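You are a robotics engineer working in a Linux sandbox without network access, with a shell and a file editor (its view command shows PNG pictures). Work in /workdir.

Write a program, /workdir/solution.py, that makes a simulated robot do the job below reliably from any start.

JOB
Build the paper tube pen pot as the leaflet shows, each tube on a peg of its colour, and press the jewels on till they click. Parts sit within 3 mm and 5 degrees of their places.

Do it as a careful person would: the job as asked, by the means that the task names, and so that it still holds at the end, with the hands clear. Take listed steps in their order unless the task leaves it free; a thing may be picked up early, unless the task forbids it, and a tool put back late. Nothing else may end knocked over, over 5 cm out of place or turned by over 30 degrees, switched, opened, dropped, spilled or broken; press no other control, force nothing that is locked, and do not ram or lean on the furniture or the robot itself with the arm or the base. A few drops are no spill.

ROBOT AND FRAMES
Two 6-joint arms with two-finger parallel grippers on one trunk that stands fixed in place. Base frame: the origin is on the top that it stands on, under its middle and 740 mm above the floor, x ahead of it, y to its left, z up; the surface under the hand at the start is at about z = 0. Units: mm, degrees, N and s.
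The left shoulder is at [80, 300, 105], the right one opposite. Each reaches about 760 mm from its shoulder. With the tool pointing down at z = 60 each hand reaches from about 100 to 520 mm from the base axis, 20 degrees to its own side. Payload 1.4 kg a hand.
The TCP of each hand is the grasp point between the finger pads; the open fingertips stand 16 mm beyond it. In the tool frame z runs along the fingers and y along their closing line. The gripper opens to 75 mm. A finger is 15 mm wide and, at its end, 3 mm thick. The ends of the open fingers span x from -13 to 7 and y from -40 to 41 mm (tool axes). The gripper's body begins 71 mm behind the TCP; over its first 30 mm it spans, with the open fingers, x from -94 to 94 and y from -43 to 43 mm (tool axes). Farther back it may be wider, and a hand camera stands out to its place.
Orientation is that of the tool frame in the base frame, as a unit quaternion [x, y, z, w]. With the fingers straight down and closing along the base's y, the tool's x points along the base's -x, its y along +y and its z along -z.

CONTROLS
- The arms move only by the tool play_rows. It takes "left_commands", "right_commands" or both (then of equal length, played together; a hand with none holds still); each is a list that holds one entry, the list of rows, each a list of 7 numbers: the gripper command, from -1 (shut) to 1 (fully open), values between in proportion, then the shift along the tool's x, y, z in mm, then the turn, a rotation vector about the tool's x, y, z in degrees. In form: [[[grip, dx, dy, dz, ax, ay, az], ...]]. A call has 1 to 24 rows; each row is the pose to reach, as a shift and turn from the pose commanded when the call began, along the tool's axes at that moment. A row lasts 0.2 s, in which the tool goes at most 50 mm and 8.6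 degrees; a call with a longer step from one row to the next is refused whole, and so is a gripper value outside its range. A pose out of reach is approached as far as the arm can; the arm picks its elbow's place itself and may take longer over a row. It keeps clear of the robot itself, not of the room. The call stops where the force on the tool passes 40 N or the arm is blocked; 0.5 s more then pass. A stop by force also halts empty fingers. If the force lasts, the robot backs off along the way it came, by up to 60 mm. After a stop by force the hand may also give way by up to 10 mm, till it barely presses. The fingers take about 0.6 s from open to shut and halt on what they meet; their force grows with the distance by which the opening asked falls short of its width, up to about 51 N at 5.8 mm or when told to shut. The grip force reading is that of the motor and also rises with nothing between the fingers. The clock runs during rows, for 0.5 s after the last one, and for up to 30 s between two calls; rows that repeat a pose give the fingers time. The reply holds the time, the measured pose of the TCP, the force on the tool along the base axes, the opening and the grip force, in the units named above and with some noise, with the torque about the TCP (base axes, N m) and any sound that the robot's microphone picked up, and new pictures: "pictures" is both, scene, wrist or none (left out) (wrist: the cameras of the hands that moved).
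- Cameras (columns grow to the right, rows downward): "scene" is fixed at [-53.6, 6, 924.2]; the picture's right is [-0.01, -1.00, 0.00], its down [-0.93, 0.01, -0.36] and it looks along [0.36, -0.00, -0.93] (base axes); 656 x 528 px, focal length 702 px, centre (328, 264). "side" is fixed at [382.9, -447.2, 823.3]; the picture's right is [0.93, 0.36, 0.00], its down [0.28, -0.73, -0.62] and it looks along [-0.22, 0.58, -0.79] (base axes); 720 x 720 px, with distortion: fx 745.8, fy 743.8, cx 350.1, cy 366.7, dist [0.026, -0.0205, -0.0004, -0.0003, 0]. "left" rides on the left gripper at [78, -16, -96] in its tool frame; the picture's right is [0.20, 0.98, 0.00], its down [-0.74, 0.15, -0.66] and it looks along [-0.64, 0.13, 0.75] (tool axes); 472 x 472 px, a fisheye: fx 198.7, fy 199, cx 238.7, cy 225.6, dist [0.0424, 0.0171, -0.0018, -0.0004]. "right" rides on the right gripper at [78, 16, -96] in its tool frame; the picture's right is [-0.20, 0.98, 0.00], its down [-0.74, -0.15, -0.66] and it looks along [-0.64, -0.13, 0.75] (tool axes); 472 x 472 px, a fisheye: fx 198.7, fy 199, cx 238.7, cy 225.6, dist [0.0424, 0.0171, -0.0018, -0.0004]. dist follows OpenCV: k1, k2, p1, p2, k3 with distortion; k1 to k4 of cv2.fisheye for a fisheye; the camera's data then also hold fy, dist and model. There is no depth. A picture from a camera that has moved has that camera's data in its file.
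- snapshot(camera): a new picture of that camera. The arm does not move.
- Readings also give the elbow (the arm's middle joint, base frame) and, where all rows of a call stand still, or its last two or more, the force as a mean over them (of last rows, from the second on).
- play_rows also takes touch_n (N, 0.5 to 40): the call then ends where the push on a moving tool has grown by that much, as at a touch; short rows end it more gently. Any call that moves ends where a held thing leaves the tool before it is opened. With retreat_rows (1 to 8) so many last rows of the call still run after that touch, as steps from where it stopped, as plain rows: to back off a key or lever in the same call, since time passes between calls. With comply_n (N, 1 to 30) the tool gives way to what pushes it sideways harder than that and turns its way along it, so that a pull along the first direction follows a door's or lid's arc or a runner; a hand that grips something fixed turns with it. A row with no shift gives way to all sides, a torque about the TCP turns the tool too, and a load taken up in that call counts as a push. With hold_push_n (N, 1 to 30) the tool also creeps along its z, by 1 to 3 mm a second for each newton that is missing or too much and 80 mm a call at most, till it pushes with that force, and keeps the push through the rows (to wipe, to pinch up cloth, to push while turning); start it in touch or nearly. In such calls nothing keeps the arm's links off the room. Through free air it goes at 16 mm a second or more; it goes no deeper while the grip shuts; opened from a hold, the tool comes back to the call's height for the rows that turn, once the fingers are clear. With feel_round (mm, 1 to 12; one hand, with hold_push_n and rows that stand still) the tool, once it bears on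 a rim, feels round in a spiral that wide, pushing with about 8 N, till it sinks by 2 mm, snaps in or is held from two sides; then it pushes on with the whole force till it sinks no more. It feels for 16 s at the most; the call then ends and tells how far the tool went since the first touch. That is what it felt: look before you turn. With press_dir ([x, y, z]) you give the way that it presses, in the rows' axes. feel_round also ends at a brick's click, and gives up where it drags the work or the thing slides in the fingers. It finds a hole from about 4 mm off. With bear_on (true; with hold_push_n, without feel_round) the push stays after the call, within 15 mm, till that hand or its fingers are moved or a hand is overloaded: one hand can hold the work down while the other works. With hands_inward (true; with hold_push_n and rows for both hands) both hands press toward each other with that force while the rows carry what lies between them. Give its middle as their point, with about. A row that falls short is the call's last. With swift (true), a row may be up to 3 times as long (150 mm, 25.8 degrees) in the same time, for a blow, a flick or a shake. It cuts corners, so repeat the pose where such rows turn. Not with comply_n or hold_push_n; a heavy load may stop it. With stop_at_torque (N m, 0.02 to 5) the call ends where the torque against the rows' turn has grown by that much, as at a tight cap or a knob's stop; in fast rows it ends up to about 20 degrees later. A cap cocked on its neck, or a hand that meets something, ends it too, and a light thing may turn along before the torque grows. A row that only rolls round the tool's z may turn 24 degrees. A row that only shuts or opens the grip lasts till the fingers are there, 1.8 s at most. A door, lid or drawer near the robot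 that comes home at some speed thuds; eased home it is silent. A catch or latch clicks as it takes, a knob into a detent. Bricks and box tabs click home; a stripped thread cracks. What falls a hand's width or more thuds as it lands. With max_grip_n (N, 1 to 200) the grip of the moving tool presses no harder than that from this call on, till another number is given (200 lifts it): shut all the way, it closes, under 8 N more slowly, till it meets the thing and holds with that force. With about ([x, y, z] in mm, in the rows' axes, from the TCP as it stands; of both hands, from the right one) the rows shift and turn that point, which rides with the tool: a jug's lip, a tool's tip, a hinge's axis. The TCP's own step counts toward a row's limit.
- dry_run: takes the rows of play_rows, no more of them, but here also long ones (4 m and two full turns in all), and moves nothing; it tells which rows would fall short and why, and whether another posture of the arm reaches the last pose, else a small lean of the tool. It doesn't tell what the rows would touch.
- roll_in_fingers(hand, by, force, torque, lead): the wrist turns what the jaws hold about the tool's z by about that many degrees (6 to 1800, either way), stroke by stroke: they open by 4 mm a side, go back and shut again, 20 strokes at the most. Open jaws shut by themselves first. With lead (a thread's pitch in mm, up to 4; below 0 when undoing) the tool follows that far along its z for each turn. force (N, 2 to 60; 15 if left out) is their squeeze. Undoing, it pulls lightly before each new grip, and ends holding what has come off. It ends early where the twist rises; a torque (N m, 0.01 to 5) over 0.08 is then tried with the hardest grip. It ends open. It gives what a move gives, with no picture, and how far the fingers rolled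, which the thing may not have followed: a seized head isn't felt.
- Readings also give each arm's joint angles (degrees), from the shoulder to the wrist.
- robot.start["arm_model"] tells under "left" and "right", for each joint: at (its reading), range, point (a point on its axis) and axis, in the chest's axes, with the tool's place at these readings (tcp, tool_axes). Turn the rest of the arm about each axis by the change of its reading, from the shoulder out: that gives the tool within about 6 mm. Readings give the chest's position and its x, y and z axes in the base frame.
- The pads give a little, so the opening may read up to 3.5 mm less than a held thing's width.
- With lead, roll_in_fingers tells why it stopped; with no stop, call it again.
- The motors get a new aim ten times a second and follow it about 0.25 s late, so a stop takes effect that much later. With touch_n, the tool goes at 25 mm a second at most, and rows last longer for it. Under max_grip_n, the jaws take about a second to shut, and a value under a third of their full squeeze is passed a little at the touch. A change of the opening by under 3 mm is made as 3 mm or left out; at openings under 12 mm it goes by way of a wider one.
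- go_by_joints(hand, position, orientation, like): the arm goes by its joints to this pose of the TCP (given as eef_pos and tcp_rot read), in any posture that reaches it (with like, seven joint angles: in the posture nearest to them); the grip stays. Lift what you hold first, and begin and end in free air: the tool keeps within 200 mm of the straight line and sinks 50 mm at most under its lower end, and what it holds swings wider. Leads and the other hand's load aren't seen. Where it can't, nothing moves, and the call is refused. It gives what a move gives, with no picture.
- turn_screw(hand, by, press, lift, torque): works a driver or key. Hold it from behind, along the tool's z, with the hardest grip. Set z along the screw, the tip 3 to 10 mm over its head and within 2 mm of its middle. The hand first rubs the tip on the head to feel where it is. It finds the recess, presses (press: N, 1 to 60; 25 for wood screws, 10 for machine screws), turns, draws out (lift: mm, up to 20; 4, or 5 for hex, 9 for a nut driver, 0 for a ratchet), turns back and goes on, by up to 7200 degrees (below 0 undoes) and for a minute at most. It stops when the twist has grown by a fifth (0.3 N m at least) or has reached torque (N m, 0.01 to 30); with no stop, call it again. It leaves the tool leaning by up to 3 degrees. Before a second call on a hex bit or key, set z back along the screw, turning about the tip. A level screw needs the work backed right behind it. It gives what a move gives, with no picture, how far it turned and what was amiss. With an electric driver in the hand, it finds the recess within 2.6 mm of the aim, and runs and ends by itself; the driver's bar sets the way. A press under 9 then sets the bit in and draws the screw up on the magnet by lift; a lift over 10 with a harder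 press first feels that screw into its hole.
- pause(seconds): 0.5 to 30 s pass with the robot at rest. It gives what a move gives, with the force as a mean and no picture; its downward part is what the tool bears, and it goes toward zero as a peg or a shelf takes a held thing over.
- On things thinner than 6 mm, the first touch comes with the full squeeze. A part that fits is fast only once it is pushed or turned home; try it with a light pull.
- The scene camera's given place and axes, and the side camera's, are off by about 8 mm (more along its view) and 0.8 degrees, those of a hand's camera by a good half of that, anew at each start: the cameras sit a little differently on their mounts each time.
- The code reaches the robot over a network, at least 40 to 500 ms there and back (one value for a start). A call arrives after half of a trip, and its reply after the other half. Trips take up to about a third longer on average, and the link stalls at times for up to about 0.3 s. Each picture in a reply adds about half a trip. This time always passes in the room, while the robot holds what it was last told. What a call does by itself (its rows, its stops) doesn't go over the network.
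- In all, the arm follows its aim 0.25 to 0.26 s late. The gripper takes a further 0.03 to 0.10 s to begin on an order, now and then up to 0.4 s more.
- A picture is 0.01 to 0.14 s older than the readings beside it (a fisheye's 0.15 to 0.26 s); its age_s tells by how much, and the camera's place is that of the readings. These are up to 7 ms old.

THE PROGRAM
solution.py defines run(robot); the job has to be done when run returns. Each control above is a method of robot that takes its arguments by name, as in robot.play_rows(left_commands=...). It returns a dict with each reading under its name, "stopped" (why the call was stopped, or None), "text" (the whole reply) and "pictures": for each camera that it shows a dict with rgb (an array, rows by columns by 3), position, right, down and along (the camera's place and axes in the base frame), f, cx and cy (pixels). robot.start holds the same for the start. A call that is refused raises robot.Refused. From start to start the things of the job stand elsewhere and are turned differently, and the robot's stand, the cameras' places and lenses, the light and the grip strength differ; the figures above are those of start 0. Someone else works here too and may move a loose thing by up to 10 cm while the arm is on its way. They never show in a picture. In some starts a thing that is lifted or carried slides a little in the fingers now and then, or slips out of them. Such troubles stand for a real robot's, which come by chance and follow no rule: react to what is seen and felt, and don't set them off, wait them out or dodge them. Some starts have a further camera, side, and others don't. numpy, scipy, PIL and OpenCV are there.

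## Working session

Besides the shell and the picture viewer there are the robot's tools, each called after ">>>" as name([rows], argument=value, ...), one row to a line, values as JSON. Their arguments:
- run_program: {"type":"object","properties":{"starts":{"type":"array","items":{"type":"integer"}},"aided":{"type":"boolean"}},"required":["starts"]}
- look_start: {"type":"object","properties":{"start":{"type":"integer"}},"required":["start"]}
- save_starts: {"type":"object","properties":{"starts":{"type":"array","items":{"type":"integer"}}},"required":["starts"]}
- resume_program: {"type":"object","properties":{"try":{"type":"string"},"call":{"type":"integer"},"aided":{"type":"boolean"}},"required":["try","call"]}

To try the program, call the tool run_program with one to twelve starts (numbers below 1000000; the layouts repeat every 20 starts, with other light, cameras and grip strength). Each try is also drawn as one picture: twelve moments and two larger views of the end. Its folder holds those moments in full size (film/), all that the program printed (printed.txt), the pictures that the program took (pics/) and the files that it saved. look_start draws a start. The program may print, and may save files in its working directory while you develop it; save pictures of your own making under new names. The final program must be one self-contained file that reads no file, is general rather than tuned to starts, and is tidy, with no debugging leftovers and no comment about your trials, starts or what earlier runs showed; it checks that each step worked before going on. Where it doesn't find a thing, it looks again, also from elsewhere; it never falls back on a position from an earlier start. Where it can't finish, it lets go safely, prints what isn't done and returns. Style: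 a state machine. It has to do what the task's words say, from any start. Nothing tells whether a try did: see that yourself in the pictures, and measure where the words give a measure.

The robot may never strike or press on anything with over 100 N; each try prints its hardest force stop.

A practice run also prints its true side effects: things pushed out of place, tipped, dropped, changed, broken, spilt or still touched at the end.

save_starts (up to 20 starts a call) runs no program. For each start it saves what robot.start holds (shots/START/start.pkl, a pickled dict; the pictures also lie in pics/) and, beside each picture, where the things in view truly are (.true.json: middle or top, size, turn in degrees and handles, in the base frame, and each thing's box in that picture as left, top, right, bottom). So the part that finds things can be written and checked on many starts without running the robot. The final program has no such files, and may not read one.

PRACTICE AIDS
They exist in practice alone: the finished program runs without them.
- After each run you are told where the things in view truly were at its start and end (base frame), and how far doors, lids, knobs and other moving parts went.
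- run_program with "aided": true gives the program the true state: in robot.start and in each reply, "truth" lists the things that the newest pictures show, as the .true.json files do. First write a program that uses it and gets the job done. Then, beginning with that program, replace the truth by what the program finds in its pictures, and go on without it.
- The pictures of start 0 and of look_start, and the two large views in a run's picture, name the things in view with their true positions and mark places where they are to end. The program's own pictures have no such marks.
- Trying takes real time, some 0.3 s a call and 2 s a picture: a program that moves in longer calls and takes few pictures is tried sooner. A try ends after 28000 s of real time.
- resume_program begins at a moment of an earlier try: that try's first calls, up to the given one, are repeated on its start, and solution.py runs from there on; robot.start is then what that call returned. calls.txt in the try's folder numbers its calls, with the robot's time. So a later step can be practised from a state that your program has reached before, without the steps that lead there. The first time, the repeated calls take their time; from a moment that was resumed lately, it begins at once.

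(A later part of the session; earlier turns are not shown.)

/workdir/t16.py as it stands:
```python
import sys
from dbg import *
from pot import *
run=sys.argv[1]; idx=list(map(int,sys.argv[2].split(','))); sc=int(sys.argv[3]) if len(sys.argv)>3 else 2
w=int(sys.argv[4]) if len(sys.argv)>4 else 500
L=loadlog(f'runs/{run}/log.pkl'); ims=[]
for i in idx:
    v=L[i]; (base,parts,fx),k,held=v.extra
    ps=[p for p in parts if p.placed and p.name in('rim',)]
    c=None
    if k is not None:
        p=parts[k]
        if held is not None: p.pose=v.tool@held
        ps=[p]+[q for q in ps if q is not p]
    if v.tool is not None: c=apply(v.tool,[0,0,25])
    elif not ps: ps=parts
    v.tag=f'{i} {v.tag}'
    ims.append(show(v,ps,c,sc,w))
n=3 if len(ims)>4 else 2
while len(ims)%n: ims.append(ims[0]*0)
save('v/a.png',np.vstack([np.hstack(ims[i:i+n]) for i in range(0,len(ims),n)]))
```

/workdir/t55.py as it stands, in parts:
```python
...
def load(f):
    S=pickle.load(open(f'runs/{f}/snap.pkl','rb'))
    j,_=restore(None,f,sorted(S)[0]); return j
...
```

```bash
cd /workdir && cut -c1-230 runs/038_start171/out.txt
```

```text
736s #371 search [('j', 76, 17, 180, -13)] 12 v8
736s #371 CHOOSE left  jewel at [76.2 16.5] cost 53.9 rel 64 pitch -14
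784s #389     watch v25 d=[ 0.5  0.7 -4.4  0.1 -3.1  0. ] gain=0.06 SLID op=14.8 off=[-4.5  8.2 79.3] tilt=176.9 F=[-0.3, -0.4, -0.9]
794s #391     watch v26 d=[-0.  0. -0. -0. -0. -0.] gain=0.01 SLID op=14.8 off=[ 1.   3.4 86.3] tilt=121.1 F=[-0.5, 1.0, -0.1]
796s #392     watch v27 d=[0. 0. 0. 0. 0. 0.] gain=0.02 SLID op=14.8 off=[-2.2 -1.9 38.3] tilt=121.7 F=[-1.0, 1.3, -0.2]
797s #393     watch v28 d=[ 0. -0.  0.  0.  0. -0.] gain=0.04 SLID op=14.8 off=[-1.4 -1.6 39.3] tilt=122.0 F=[-1.1, -0.1, -0.4]
798s #394     watch v29 d=[-0.  0.  0. -0.  0.  0.] gain=0.02 SLID op=14.8 off=[ 1.2  0.  40.2] tilt=121.7 F=[-0.1, 0.5, 0.5]
802s #395    TEXT ["stopped in row 12 (left hand): the force on the tool changed by as much as was asked; the commanded pose now lies on the row's line, as far along as t"] [-1.0, 0.6, 0.4]
802s #395    grid lost 30
803s #396    grid lost 31
803s #396     watch v31 d=[0. 0. 0. 0. 0. 0.] gain=0.00 SLID op=14.8 off=[-0.4  1.1  1. ] tilt=121.6 F=[-0.7, 0.6, 0.0]
806s #398 STATE put_down -> search
837s #409 search [('j', 151, -91, 90, -162)] 12 v40
837s #409 CHOOSE right  jewel at [159.1 -88.3] cost 14.0 rel -11 pitch 34
871s #422     watch v52 d=[ 0.  0. -0.  0. -0.  0.] gain=0.00 op=17.2 off=[  0.   -0.3 129.1] tilt=89.8 F=[-0.3, 0.8, -0.6]
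878s #423     watch v53 d=[-0. -0.  0. -0. -0. -0.] gain=0.00 op=17.2 off=[ 2.4 -0.2 79.1] tilt=29.2 F=[-0.5, 0.0, 0.5]
880s #424     watch v54 d=[0. 0. 0. 0. 0. 0.] gain=0.00 op=16.8 off=[-2.8 -0.4 41.4] tilt=28.4 F=[1.3, -0.8, 0.4]
881s #425     watch v55 d=[ 0. -0. -0. -0.  0. -0.] gain=0.00 op=16.8 off=[-0.2  0.6 39. ] tilt=28.1 F=[-1.4, 0.3, -0.1]
884s #426    TEXT ["stopped in row 12 (right hand): the force on the tool changed by as much as was asked; the commanded pose now lies on the row's line, as far along as "] [-1.0, 0.1, -1.5]
884s #426     watch v56 d=[-0.  0.  0.  0. -0.  0.] gain=0.00 op=16.8 off=[0.2 0.2 4.1] tilt=27.0 F=[-1.0, 0.1, -1.5]
888s #428 STATE put_down -> search
920s #439 search [('j', 122, -96, 0, 0)] 12 v65
920s #439 CHOOSE right  jewel at [122.  -95.9] cost 2.6 rel -1 pitch 14
938s #446    TEXT ['heard: thud', 'stopped in row 9 (right hand): the held thing left the tool; the commanded pose is now the measured one'] [2.6, 0.5, 0.5]
938s #446 TROUBLE in grasp Trouble('the jewel left the fingers') v71
940s #448 STATE recover -> search
971s #459 search [('j', 130, -95, 0, 0)] 12 v80
971s #459 CHOOSE right  jewel at [130.1 -94.9] cost 2.9 rel 45 pitch 14
981s #462 TROUBLE in approach Trouble("the jewel isn't where it was") v82
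984s #464 STATE recover -> search
1014s #475 search [('j', 157, -142, 0, 0)] 12 v91
1014s #475 CHOOSE right  jewel at [ 157.2 -141.7] cost 3.2 rel -54 pitch 14
1034s #484     watch v99 d=[ 0.  0.  0. -0. -0. -0.] gain=0.01 op=16.8 off=[  0.4  -0.9 130.5] tilt=0.2 F=[-0.9, -1.0, 0.0]
1036s #485     watch v100 d=[-0.  0.  0.  0. -0. -0.] gain=0.00 op=16.8 off=[-1.5  0.1 27.1] tilt=0.4 F=[0.0, 0.1, 1.0]
1036s #485   carry seat 0 turn 45.0
1038s #486     watch v101 d=[0. 0. 0. 0. 0. 0.] gain=0.01 op=16.8 off=[-1.6 -0.3 14.7] tilt=0.2 F=[1.0, 0.0, 0.6]
1038s #486       rim [  1.2   0.4  -0.1  -0.   -0.3 -88.8] off [-2.5 -1.3 14.7]
1039s #487     watch v102 d=[ 0. -0. -0. -0. -0. -0.] gain=0.00 op=16.8 off=[ 0.8  0.1 18.8] tilt=0.4 F=[-1.1, -0.5, 0.1]
1039s #487       rim [  1.2   0.3   0.1  -0.   -0.3 -91.6] off [ 2.2  1.6 18.7]
1040s #488     watch v103 d=[-0. -0.  0.  0.  0.  0.] gain=0.00 op=16.8 off=[ 1.1  0.  14.7] tilt=0.2 F=[0.1, 0.6, -0.2]
1040s #488       rim [  1.2   0.4   0.   -0.   -0.3 -91. ] off [ 0.8 -0.3 14.7]
1041s #489     watch v104 d=[ 0.  0.  0. -0. -0. -0.] gain=0.00 op=16.8 off=[ 0.5 -0.5  7.7] tilt=0.2 F=[0.3, 1.2, 0.3]
1041s #489       rim [  1.2   0.5  -0.   -0.   -0.3 -91. ] off [ 0.5 -0.7  7.7]
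1042s #490     watch v105 d=[ 0.  0.  0. -0.  0. -0.] gain=0.00 op=16.8 off=[ 0.6 -0.3  8.1] tilt=0.3 F=[-0.5, -0.6, -1.9]
1042s #490       rim [  1.4   0.4  -0.   -0.   -0.3 -91. ] off [ 0.4 -0.2  8.1]
1044s #491     watch v106 d=[ 0. -0. -0.  0. -0.  0.] gain=0.00 op=16.8 off=[0.1 1.  1.3] tilt=0.2 F=[1.3, 0.3, 0.1]
1044s #491       rim [  1.1   0.8   0.   -0.   -0.3 -91. ] off [0.4 0.7 1.2]
1046s #492    TEXT [] [-1.0, -0.7, 11.9]
1048s #493    TEXT [] [-0.4, -0.2, 17.5]
1049s #494    TEXT [] [0.4, -2.4, 22.2]
1051s #495    TEXT [] [-0.7, -1.6, 25.4]
1052s #496    TEXT [] [0.2, -0.7, 26.7]
1054s #497    TEXT ['heard: snap'] [0.1, -1.9, 32.1]
1056s #498    TEXT ['heard: pop'] [1.2, -1.0, 0.4]
1056s #498       crown v107 [ 1.3  0.8  0.  -0.  -0.   0.7] miss 2.0
1057s #499       crown v108 [ 1.3  0.8  0.   0.  -0.   0.5] miss 1.9
1059s #500       crown v109 [ 0.9  0.9  0.  -0.  -0.   0.4] miss 1.6
1060s #501       crown v110 [ 0.1  0.7  0.  -0.  -0.   0.1] miss 0.8
1064s #503       crown v111 [0.8 0.5 0.  0.  0.  0.5] miss 1.3
1064s #503   placed v111 [ 0.1 -0.1  0.3 -0.  -0.   0. ] 0.83 True
1068s #504 cpu 47
```

```bash
cd /workdir && grep -c "heard: pop" runs/*/out.txt | grep -v ":0"; grep -ho "heard: [a-z, ]*" runs/*/out.txt | sort | uniq -c; python - <<'EOF'
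from ex3 import *
M=pickle.load(open('runs/038_start171/moves.pkl','rb'))
for m in M:
    if 490<=m[0]<=503:
        r=m[4]; print(m[0],m[1],r['right_eef_pos'],r['right_contact_force'],r['right_ft_torque'],r['right_opening'],r.get('heard'),np.array(m[3]['right_commands'][0][-1]))
EOF
python t16.py 038_start171 105,106,107,108,110,111 4 420
```

```text
runs/038_start171/out.txt:1
      1 heard: pop
    231 heard: snap
     13 heard: thud
490 press_on [313.4, -27.4, 149.6] [-0.5, -0.6, -1.9] [0.02, 0.01, 0.01] 16.8 None [-1.   0.2  0.8  0.1  0.  -0.2  0.2]
491 press_on [313.0, -26.4, 142.6] [1.3, 0.3, 0.1] [0.02, 0.02, 0.01] 16.8 None [-1.   2.2  0.2  7.8  0.2 -0.1 -0.3]
492 press_on [313.2, -26.6, 140.7] [-1.0, -0.7, 11.9] [-0.04, -0.05, 0.02] 16.8 None [-1.   3.7 -2.   6.4  0.9  1.2 -0.2]
493 press_on [312.7, -26.8, 139.1] [-0.4, -0.2, 17.5] [0.03, 0.06, 0.01] 16.8 None [-1.   1.9 -1.   3.2  0.4  0.6 -0.1]
494 press_on [312.5, -26.6, 138.3] [0.4, -2.4, 22.2] [0.06, 0.04, 0.04] 16.8 None [-1.   1.8 -0.9  3.2  0.4  0.6 -0.1]
495 press_on [311.8, -27.2, 135.6] [-0.7, -1.6, 25.4] [0.0, 0.01, -0.03] 16.8 None [-1.   1.8 -0.9  3.2  0.4  0.6 -0.1]
496 press_on [312.1, -27.7, 132.6] [0.2, -0.7, 26.7] [0.09, 0.02, -0.02] 16.8 None [-1.   1.8 -0.9  3.3  0.4  0.6 -0.1]
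497 press_on [312.0, -27.7, 131.5] [0.1, -1.9, 32.1] [0.14, 0.08, 0.02] 16.8 snap [-1.   1.8 -0.9  3.3  0.4  0.6 -0.1]
498 press_on [313.5, -25.6, 142.3] [1.2, -1.0, 0.4] [-0.03, 0.02, -0.01] 16.8 pop [ -1.  -12.6   6.2 -22.9  -3.1  -4.4   0.8]
499 true_up [312.6, -25.6, 142.2] [1.0, 0.7, 2.6] [0.03, -0.04, -0.04] 16.8 None [-1.   1.8 -0.6 -0.5  0.2  0.   0.7]
500 true_up [312.2, -25.8, 142.5] [1.1, -0.1, 2.2] [-0.03, -0.03, 0.01] 16.8 None [-1.   1.7 -0.6 -0.5  0.1  0.   0.5]
501 true_up [311.3, -26.3, 142.2] [1.3, 0.8, 2.4] [0.04, 0.03, -0.01] 16.8 None [-1.   1.3 -0.8 -0.4  0.1  0.   0.4]
502 release [309.9, -27.5, 142.0] [-0.2, -0.6, -0.1] [0.04, -0.01, -0.01] 30.8 None [-0.2 -0.   0.  -0.  -0.  -0.  -0. ]
503 release [309.8, -29.1, 187.2] [-1.5, -0.5, -0.2] [0.03, -0.03, -0.03] 30.8 None [ -0.2 -12.1  -0.1 -43.5   0.1  -0.    0.1]
```

View /workdir/v/a.png

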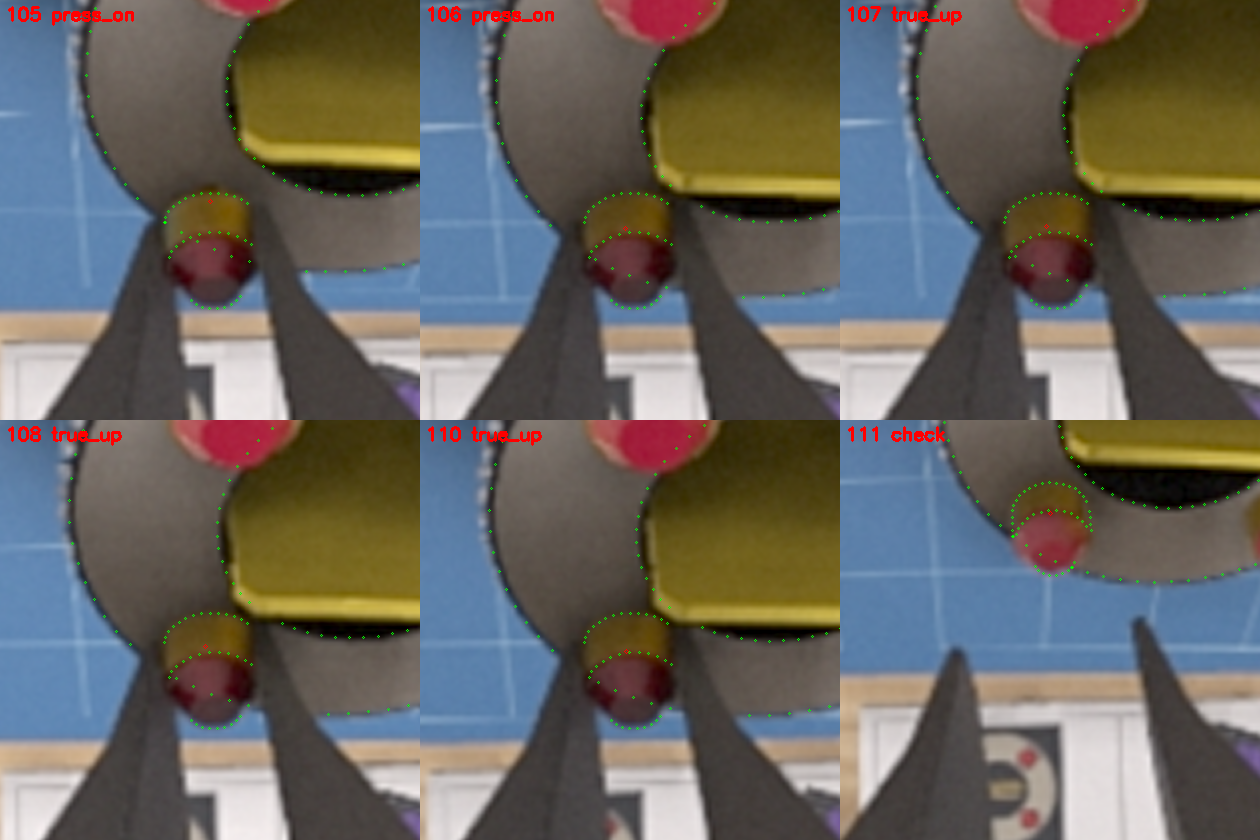

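```bash
cd /workdir && cat > t63.py <<'EOF'
from ex3 import *
import glob,collections
C=collections.Counter()
for f in sorted(glob.glob('runs/0[23]*/moves.pkl')):
    if f[5:8]<'025': continue
    M=pickle.load(open(f,'rb')); seq=[]; out=[]
    for i,m in enumerate(M):
        r=m[4]; n=m[2]
        if m[1]=='press_on' and m[3]['pictures']=='none' and m[3].get('touch_n') is None:
            seq.append((r[n+'_contact_force'][2],r.get('heard'),r[n+'_eef_pos'][2]))
        elif seq:
            out.append('/'.join(f'{x[0]:.0f}' for x in seq)+('' if seq[-1][1] else 'X')+f'>{r[n+"_contact_force"][2]:.0f}'); C[len(seq),bool(seq[-1][1])]+=1; seq=[]
    if out: print(f[5:-10],' '.join(out))
print(sorted(C.items()))
EOF
python t63.py
```

```text
025_start117 11/15>0 9>-1 8>0 13>-1
025_start69 11/16>-1 9/14>0 11/15>-0 8>-1
025_start74 6/10>0 11/17>0 13/14>-1 11/16>2
025_start75 10/16>2 9/14/19/21/23>0 10/13>-0 11/12>-0
025_start76 10/14>1 12/14>1 10/16>-0 10>-0
025_start77 13>-0 10>-0 12/15>-1 8>-1
025_start78 12/15>1 12/16>-1 11>-1 11/18>-0
025_start79 10/15>-1 13>1 11>-0 11/16>-2
025_start88 8/11>-0 10/14>-2 10/16>-0 8/12>2
025_start93 10/15>-1 11/16>-0 12/13>0 12>-1
026_start88 9/18>-0 12/13>-0 10/15>4 9>-1
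028_start140 10/14>0 14>0 10/15>-1 9/14>-0
028_start141 11>0 13/16>-1 9/14>0 10/15>0
028_start142 12/19>-2 13>1 11>-0 10>-0
028_start143 10/14>0 10/16>-0 11/17>-1 11>2
028_start144 11/13>-1 11/14>1 10/13>0 11/15>-1
028_start145 10/15>-0 11/18/22/24/26/33>0 10>0 12>0
028_start146 12/14>-1 10/15>1 11/13>-1 12/14>1
028_start147 9/16>-1 10/14>-0 13/16>-0 12/16>-1
028_start149 12/18>-1 10/16>1 9>-2 9/15>0
028_start150 9>0 10/16>0 12>1 11/14>-0
028_start151 13/17>1 13>1 12>2 10/16>-1
030_start148 11>-0 11/16>-0 12/14>-1 7/14>0
030_start152 11/15>-0 10>-1 14>1 10>-0
030_start153 9>-0 9>0 13>3 11/14>-0
030_start154 12>-2 11/15>-0 9/15>-1 11>-2
030_start156 11/15>-1 11/13>0 8>-1 10/14>1
030_start157 12/14/22/23/26/30>0 11/15>1 11>0 10>-0
030_start159 10/14>-1 12/17>0 11>-1 10/15>-0
030_start160 10>0 10/12>-0 11/19>0 10/15>-1
030_start161 10>1 12/15>-0 9/16>-0 10/17>1
030_start162 10/16>-0 12/15>0 12/15>-1 13>2
036_start163 11/14>-1 12/12>-2 9/13>1 11/12>0
036_start164 13/17>-0 9/15>0 10/13>-1 12/15>-0
036_start165 12/15>-0 12/15>0 11/17>-1 12>-1
036_start166 9/14>0 10/16>0 10>2 9>1
036_start168 12/15>0 11/16>-1 10/12>-0 9/13>-1
036_start169 12/19>2 10/13>-2 9>2 9/16>-1
036_start170 11/16>-0 9/15>0 10/13>-1 10/17>-0
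036_start171 8>2 11/16>-0 10>1
036_start173 11/16>1 10/13>-1 14>2 12/13>-0
036_start175 10/15>-0 9/15>-1 11/16>-1 11>2
036_start178 10/18>-0 9/14>-0 13/14>-0 12>-1
038_start171 12/18/22/25/27/32>0
[((1, True), 51), ((2, True), 117), ((5, True), 1), ((6, True), 3)]
```

```bash
cd /workdir && ls && wc -l p[0-9]_*.py && cat build.sh && cat dev_solution.py && cat p2_arm.py
```

```text
__pycache__
bak
bak2
build.sh
dbg.py
dev_solution.py
drops.py
ex.py
ex2.py
ex3.py
fake.py
fcams.pkl
held.pkl
held_set.py
hs.py
lib0.py
mats.pkl
mont.py
p1_core.py
p2_arm.py
p3_parts.py
p4_space.py
p5_see.py
p6_job.py
p7_old.txt
p7_states.py
pics
pot.py
runs
shots
solution.py
start0
summ.py
t1.py
t10.py
t11.py
t12.py
t13.py
t14.py
t15.py
t16.py
t17.py
t18.py
t19.py
t2.py
t20.py
t21.py
t22.py
t23.py
t24.py
t25.py
t26.py
t27.py
t28.py
t29.py
t3.py
t30.py
t31.py
t32.py
t33.py
t34.py
t35.py
t36.py
t37.py
t38.py
t39.py
t4.py
t40.py
t41.py
t42.py
t43.py
t44.py
t45.py
t46.py
t47.py
t48.py
t49.py
t5.py
t50.py
t51.py
t52.py
t53.py
t54.py
t55.py
t56.py
t57.py
t58.py
t59.py
t6.py
t60.py
t61.py
t62.py
t63.py
t7.py
t8.py
t9.py
tests.py
v
vis0.py
   392 p1_core.py
   241 p2_arm.py
   253 p3_parts.py
   154 p4_space.py
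   421 p5_see.py
    90 p6_job.py
   664 p7_states.py
  2215 total
#!/bin/sh
cd /workdir; cat p[0-9]_*.py > pot.py
import sys
sys.path.insert(0,'/workdir')
from ex3 import *
def run(robot):
    dev(robot,pot.run)


# ---------------------------------------------------------------- arms

class Chain:
    """An arm's links, from the robot's arm model, in the base frame."""

    def __init__(self, model, chest):
        used = [i for i, (low, high) in enumerate(model["range"]) if high > low]
        self.range = np.array(model["range"], float)[used]
        self.range[2, 0] = max(self.range[2, 0], ELBOW_BEND)
        self.at = np.array(model["at"], float)[used]
        self.points = np.array(model["point"], float)[used] + chest
        self.axes = unit(np.array(model["axis"], float)[used])
        self.tool = pose(np.array(model["tcp"]) + chest,
                         Rotation.from_matrix(np.array(model["tool_axes"]).T).as_matrix())
        self.square = np.array([0, 0, 90, 90, 90, 0.0])
        tool, p, a = self.forward(self.square)
        self.foot = p[0]
        self.signs = np.sign([a[0, 2], a[1, 1], a[2, 1], a[3, 1], a[4, 0], a[5, 2]])
        wrist = np.array([p[5, 0], p[5, 1], p[4, 2]])
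        self.wrist = apply(inverse(tool), wrist)
        self.shoulder, self.upper, self.fore, self.neck = (
            complex(d[0], d[2]) for d in (p[1] - p[0], p[2] - p[1], p[3] - p[2], wrist - p[3]))

    def forward(self, joints):
        """Tool pose, and a point and the axis of each joint."""
        t, points, axes = np.eye(4), [], []
        for point, axis, angle in zip(self.points, self.axes, joints - self.at):
            points.append(apply(t, point))
            axes.append(t[:3, :3] @ axis)
            r = cv2.Rodrigues(axis * np.radians(angle))[0]
            t = t @ pose(point - r @ point, r)
        return t @ self.tool, np.array(points), np.array(axes)

    def solve(self, tools):
        """For tool poses: the joint angles (the elbow straight if too far), and the points that the arm's links run through."""
        wrist = tools[:, :3, 3] + tools[:, :3, :3] @ self.wrist
        d = wrist - self.foot
        swing = np.arctan2(d[:, 1], d[:, 0])
        own = turn(np.degrees(-swing)[:, None] * UP) @ tools[:, :3, :3] @ DOWN
        pitch = np.arctan2(own[:, 0, 2], own[:, 2, 2])
        lean = -np.arcsin(np.clip(own[:, 1, 2], -1, 1))
        roll = np.arctan2(own[:, 1, 0], own[:, 1, 1])
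        end = np.hypot(d[:, 0], d[:, 1]) + 1j * d[:, 2] - self.neck * np.exp(-1j * pitch)
        span = end - self.shoulder
        cosine = (abs(span) ** 2 + abs(self.upper) ** 2 - abs(self.fore) ** 2) / (2 * abs(span) * abs(self.upper))
        upper = abs(self.upper) * np.exp(1j * (np.angle(span) + np.arccos(np.clip(cosine, -1, 1))))
        first, second = -np.angle(upper / self.upper), -np.angle((span - upper) / self.fore)
        turns = np.stack([swing, first, second - first, pitch - second, lean, roll], -1)
        joints = self.square + self.signs * np.degrees(turns)
        centre = np.hypot(d[:, 0], d[:, 1]) + 1j * d[:, 2]
        flat = np.stack([0 * end - 40j, 0 * end + self.shoulder, self.shoulder + upper, end, centre,
                         centre + 60 * np.exp(-1j * pitch)], 1)
        return joints, self.foot + np.stack([flat.real * np.cos(swing)[:, None], flat.real * np.sin(swing)[:, None],
                                             flat.imag], -1)

    def give(self, tool):
        """How far the soft joints' aim has to lie beyond this pose for each newton that the tool presses down."""
        _, points, axes = self.forward(self.solve(tool[None])[0][0])
        levers = np.cross(axes, tool[:3, 3] - points)
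        angles = -levers[:, 2] / 1000 / STIFFNESS
        return np.r_[angles @ levers, np.degrees(angles @ axes)]

    def room(self, joints):
        """Degrees to the nearest joint limit."""
        return np.minimum(joints - self.range[:, 0], self.range[:, 1] - joints).min(-1)


class Drift:
    """How the tool's true pose departs from the read one, learnt from the hand's pictures.

    It has shares for each joint, for sag, for the hand on its wrist and the arm on its stand, and a local one.
    """

    SPREAD = np.r_[[1.5] * 6, [0.4] * 3, [2.0] * 3, [2.0] * 3, [10.0] * 3, [0.8] * 3]
    LOCAL = np.diag([0.8 ** 2] * 3 + [0.15 ** 2] * 3)
    PLAY = np.diag([0.5 ** 2] * 3 + [0.1 ** 2] * 3)
    GUESS = np.diag([1.5 ** 2] * 3 + [0.4 ** 2] * 3)
    MIDDLE = np.array([280.0, 0, 0])

    def __init__(self, chain):
        self.chain, self.seen, self.weights = chain, [], None
        self.stand = self.hand = np.eye(4)

    def _terms(self, read):
        joints = self.chain.solve(read[None])[0][0]
        _, points, axes = self.chain.forward(joints)
        place, r, eye, none = read[:3, 3], read[:3, :3], np.eye(3), np.zeros((3, 3))
        by_joint = np.hstack([np.radians(np.cross(axes, place - points)), axes])
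        sag = by_joint[1:4] * np.linalg.norm((place - points[1:4])[:, :2], axis=1)[:, None] / 200
        columns = np.vstack([by_joint, sag, np.hstack([r.T, none]), np.hstack([none, r.T]), np.hstack([eye, none]),
                             np.hstack([np.radians(np.cross(eye, place - self.MIDDLE)), eye])])
        return columns.T * self.SPREAD, joints

    def _link(self, terms, joints):
        near = np.exp(-(((joints[:, None] - self.joints[None]) / 18.0) ** 2).sum(-1) / 2)
        return terms @ self.terms.T + np.kron(near, self.LOCAL)

    def learn(self, read, true, doubt):
        self.seen = self.seen[-39:] + [(*self._terms(read), gap(read, true), doubt + self.PLAY)]
        self.terms = np.vstack([s[0] for s in self.seen])
        self.joints = np.array([s[1] for s in self.seen])
        link = self._link(self.terms, self.joints)
        for i, s in enumerate(self.seen):
            link[6 * i:6 * i + 6, 6 * i:6 * i + 6] += s[3]
        self.weights = np.linalg.solve(link, np.concatenate([s[2] for s in self.seen]))
        shares = self.SPREAD * (self.weights @ self.terms)
        self.hand = nudged(np.eye(4), shares[9:15])
        self.stand = nudged(pose(self.MIDDLE), shares[15:]) @ pose(-self.MIDDLE)

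    def error(self, read):
        if self.weights is None:
            return np.zeros(6)
        terms, joints = self._terms(read)
        return self._link(terms, joints[None]) @ self.weights

    def true_of(self, read):
        return nudged(read, self.error(read))

    def read_of(self, true):
        read = true
        for _ in range(3):
            read = nudged(true, -self.error(read))
        return read


class Arm:
    """One arm, moved by true tool poses in the mat's frame."""

    def __init__(self, robot, name, mat):
        self.robot, self.name, self.mat = robot, name, mat
        self.side = 1 if name == "left" else -1
        self.chain = Chain(robot.start["arm_model"][name], np.array(robot.start["chest position"]))
        self.drift = Drift(self.chain)
        self.foot = apply(inverse(mat), self.chain.foot)
        self.ahead = -np.degrees(np.arctan2(mat[1, 0], mat[0, 0]))
        self.reply, self.unseen, self.clicked = robot.start, None, False
        self.grip = 1.0
        self.given_mount = self.mount = inverse(self.read) @ View(robot.start["pictures"][name]).pose
        self.tool = inverse(mat) @ self.read

    def reading(self, what):
        return self.reply[f"{self.name}_{what}"]

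    @property
    def read(self):
        return pose(self.reading("eef_pos"), Rotation.from_quat(self.reading("tcp_rot")).as_matrix())

    @property
    def opening(self):
        return self.reading("opening")

    @property
    def shut(self):
        return self.grip <= -1

    def posture(self, tools):
        """For true tool poses: degrees to the nearest joint limit, the roll, and the links' points."""
        frame = inverse(self.drift.stand) @ self.mat
        joints, links = self.chain.solve(np.vstack([frame @ np.vstack([tools, [self.tool]]) @ inverse(self.drift.hand),
                                                    [self.read]]))
        joints = joints[:-2] + np.clip(joints[-1] - joints[-2], -7, 7)
        return self.chain.room(joints), joints[:, 5], apply(inverse(frame), links[:-2])

    def play(self, goals, opening=None, speed=35.0, rest=1, look=True, slack=9.0, **options):
        """Run through goals (poses as read); returns why it ended early, if it did."""
        if opening is not None:
            self.grip = float(np.clip(opening / 37.5 - 1, -1, 1))
        stations, last = [], self.read
        for goal in goals:
            d = gap(last, goal)
            count = int(max(1, np.ceil(length(d[:3]) / speed), np.ceil(length(d[3:]) / 7)))
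            stations += [nudged(last, d * k / count) for k in range(1, count + 1)]
            last = goal
        stations += [last] * rest
        why, command = None, self.read
        while stations and not why:
            now, stations = stations[:24], stations[24:]
            steps = inverse(command) @ np.array(now)
            rows = [[self.grip, *map(float, t[:3, 3]), *map(float, turn_of(t[:3, :3]))] for t in steps]
            self.reply = self.robot.play_rows(**{f"{self.name}_commands": [rows]}, **options,
                                              pictures="wrist" if look and not stations else "none")
            self.unseen = self.reply.get("pictures", {}).get(self.name)
            command, why = now[-1], self.reply["stopped"]
            self.clicked |= any(sound in str(self.reply.get("heard")) for sound in ("snap", "click"))
            if not why and length(gap(command, self.read)[:3]) > slack:
                why = "the arm fell short"
        self.tool = inverse(self.mat) @ self.drift.true_of(self.read)
        return why

    def go(self, tools, **options):
        """Move through true poses, beginning from where the tool is now known to be."""
        odd = gap(self.drift.read_of(self.mat @ self.tool), self.read)
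        fades = [np.exp(-length(t[:3, 3] - self.tool[:3, 3]) / 60) for t in tools]
        return self.play([nudged(self.drift.read_of(self.mat @ t), odd * k) for t, k in zip(tools, fades)], **options)

    def picture(self):
        """The picture that came with the last move, or a new one."""
        picture, self.unseen = self.unseen, None
        return View(picture or self.robot.snapshot(camera=self.name)["pictures"][self.name])

    def calibrate(self, views):
        """Find the camera's place on the tool in pictures of the open fingers."""
        mean = views[0].at(self.given_mount)
        mean.rgb = np.mean([v.rgb for v in views], 0)
        mount, rating = fit_mount(mean, self.side)
        if rating > 0.25:
            self.mount = mount
        return rating > 0.25

    def posed(self, view, wide):
        """A picture of the hand's camera, posed by the mat's grid, which also corrects self.tool."""
        read = view.pose @ inverse(self.given_mount)
        tool = guess = inverse(self.mat) @ self.drift.true_of(read)
        trained = len(self.drift.seen) > 2
        found = locate(view.at(guess @ self.mount), guess[:3, 3], wide or not trained)
        if found is not None:
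            tool = found[0] @ inverse(self.mount)
            lever = np.eye(6)
            lever[:3, 3:] = np.radians(np.cross(np.eye(3), tool[:3, 3] - found[0][:3, 3])).T
            carry = np.kron(np.eye(2), self.mat[:3, :3]) @ lever
            doubt = 2 * carry @ found[1] @ carry.T
            if trained and length(gap(guess, tool)[:3]) > (25 if wide else 7):
                tool, found = guess, None
            else:
                self.drift.learn(read, self.mat @ tool, doubt)
                trust = np.linalg.solve(2 * lever @ found[1] @ lever.T + Drift.GUESS, gap(guess, tool))
                tool = nudged(guess, Drift.GUESS @ trust) if trained else tool
        self.tool = tool
        view = view.at(tool @ self.mount)
        view.tool, view.opening, view.sure = tool, self.opening, found is not None
        return view

    def see(self):
        """A posed picture; if it doesn't agree with the readings, the arm rests and looks again."""
        view = self.posed(self.picture(), wide=False)
        if not view.sure:
            self.play([], rest=3)
            view = self.posed(self.picture(), wide=True)
        return view
```

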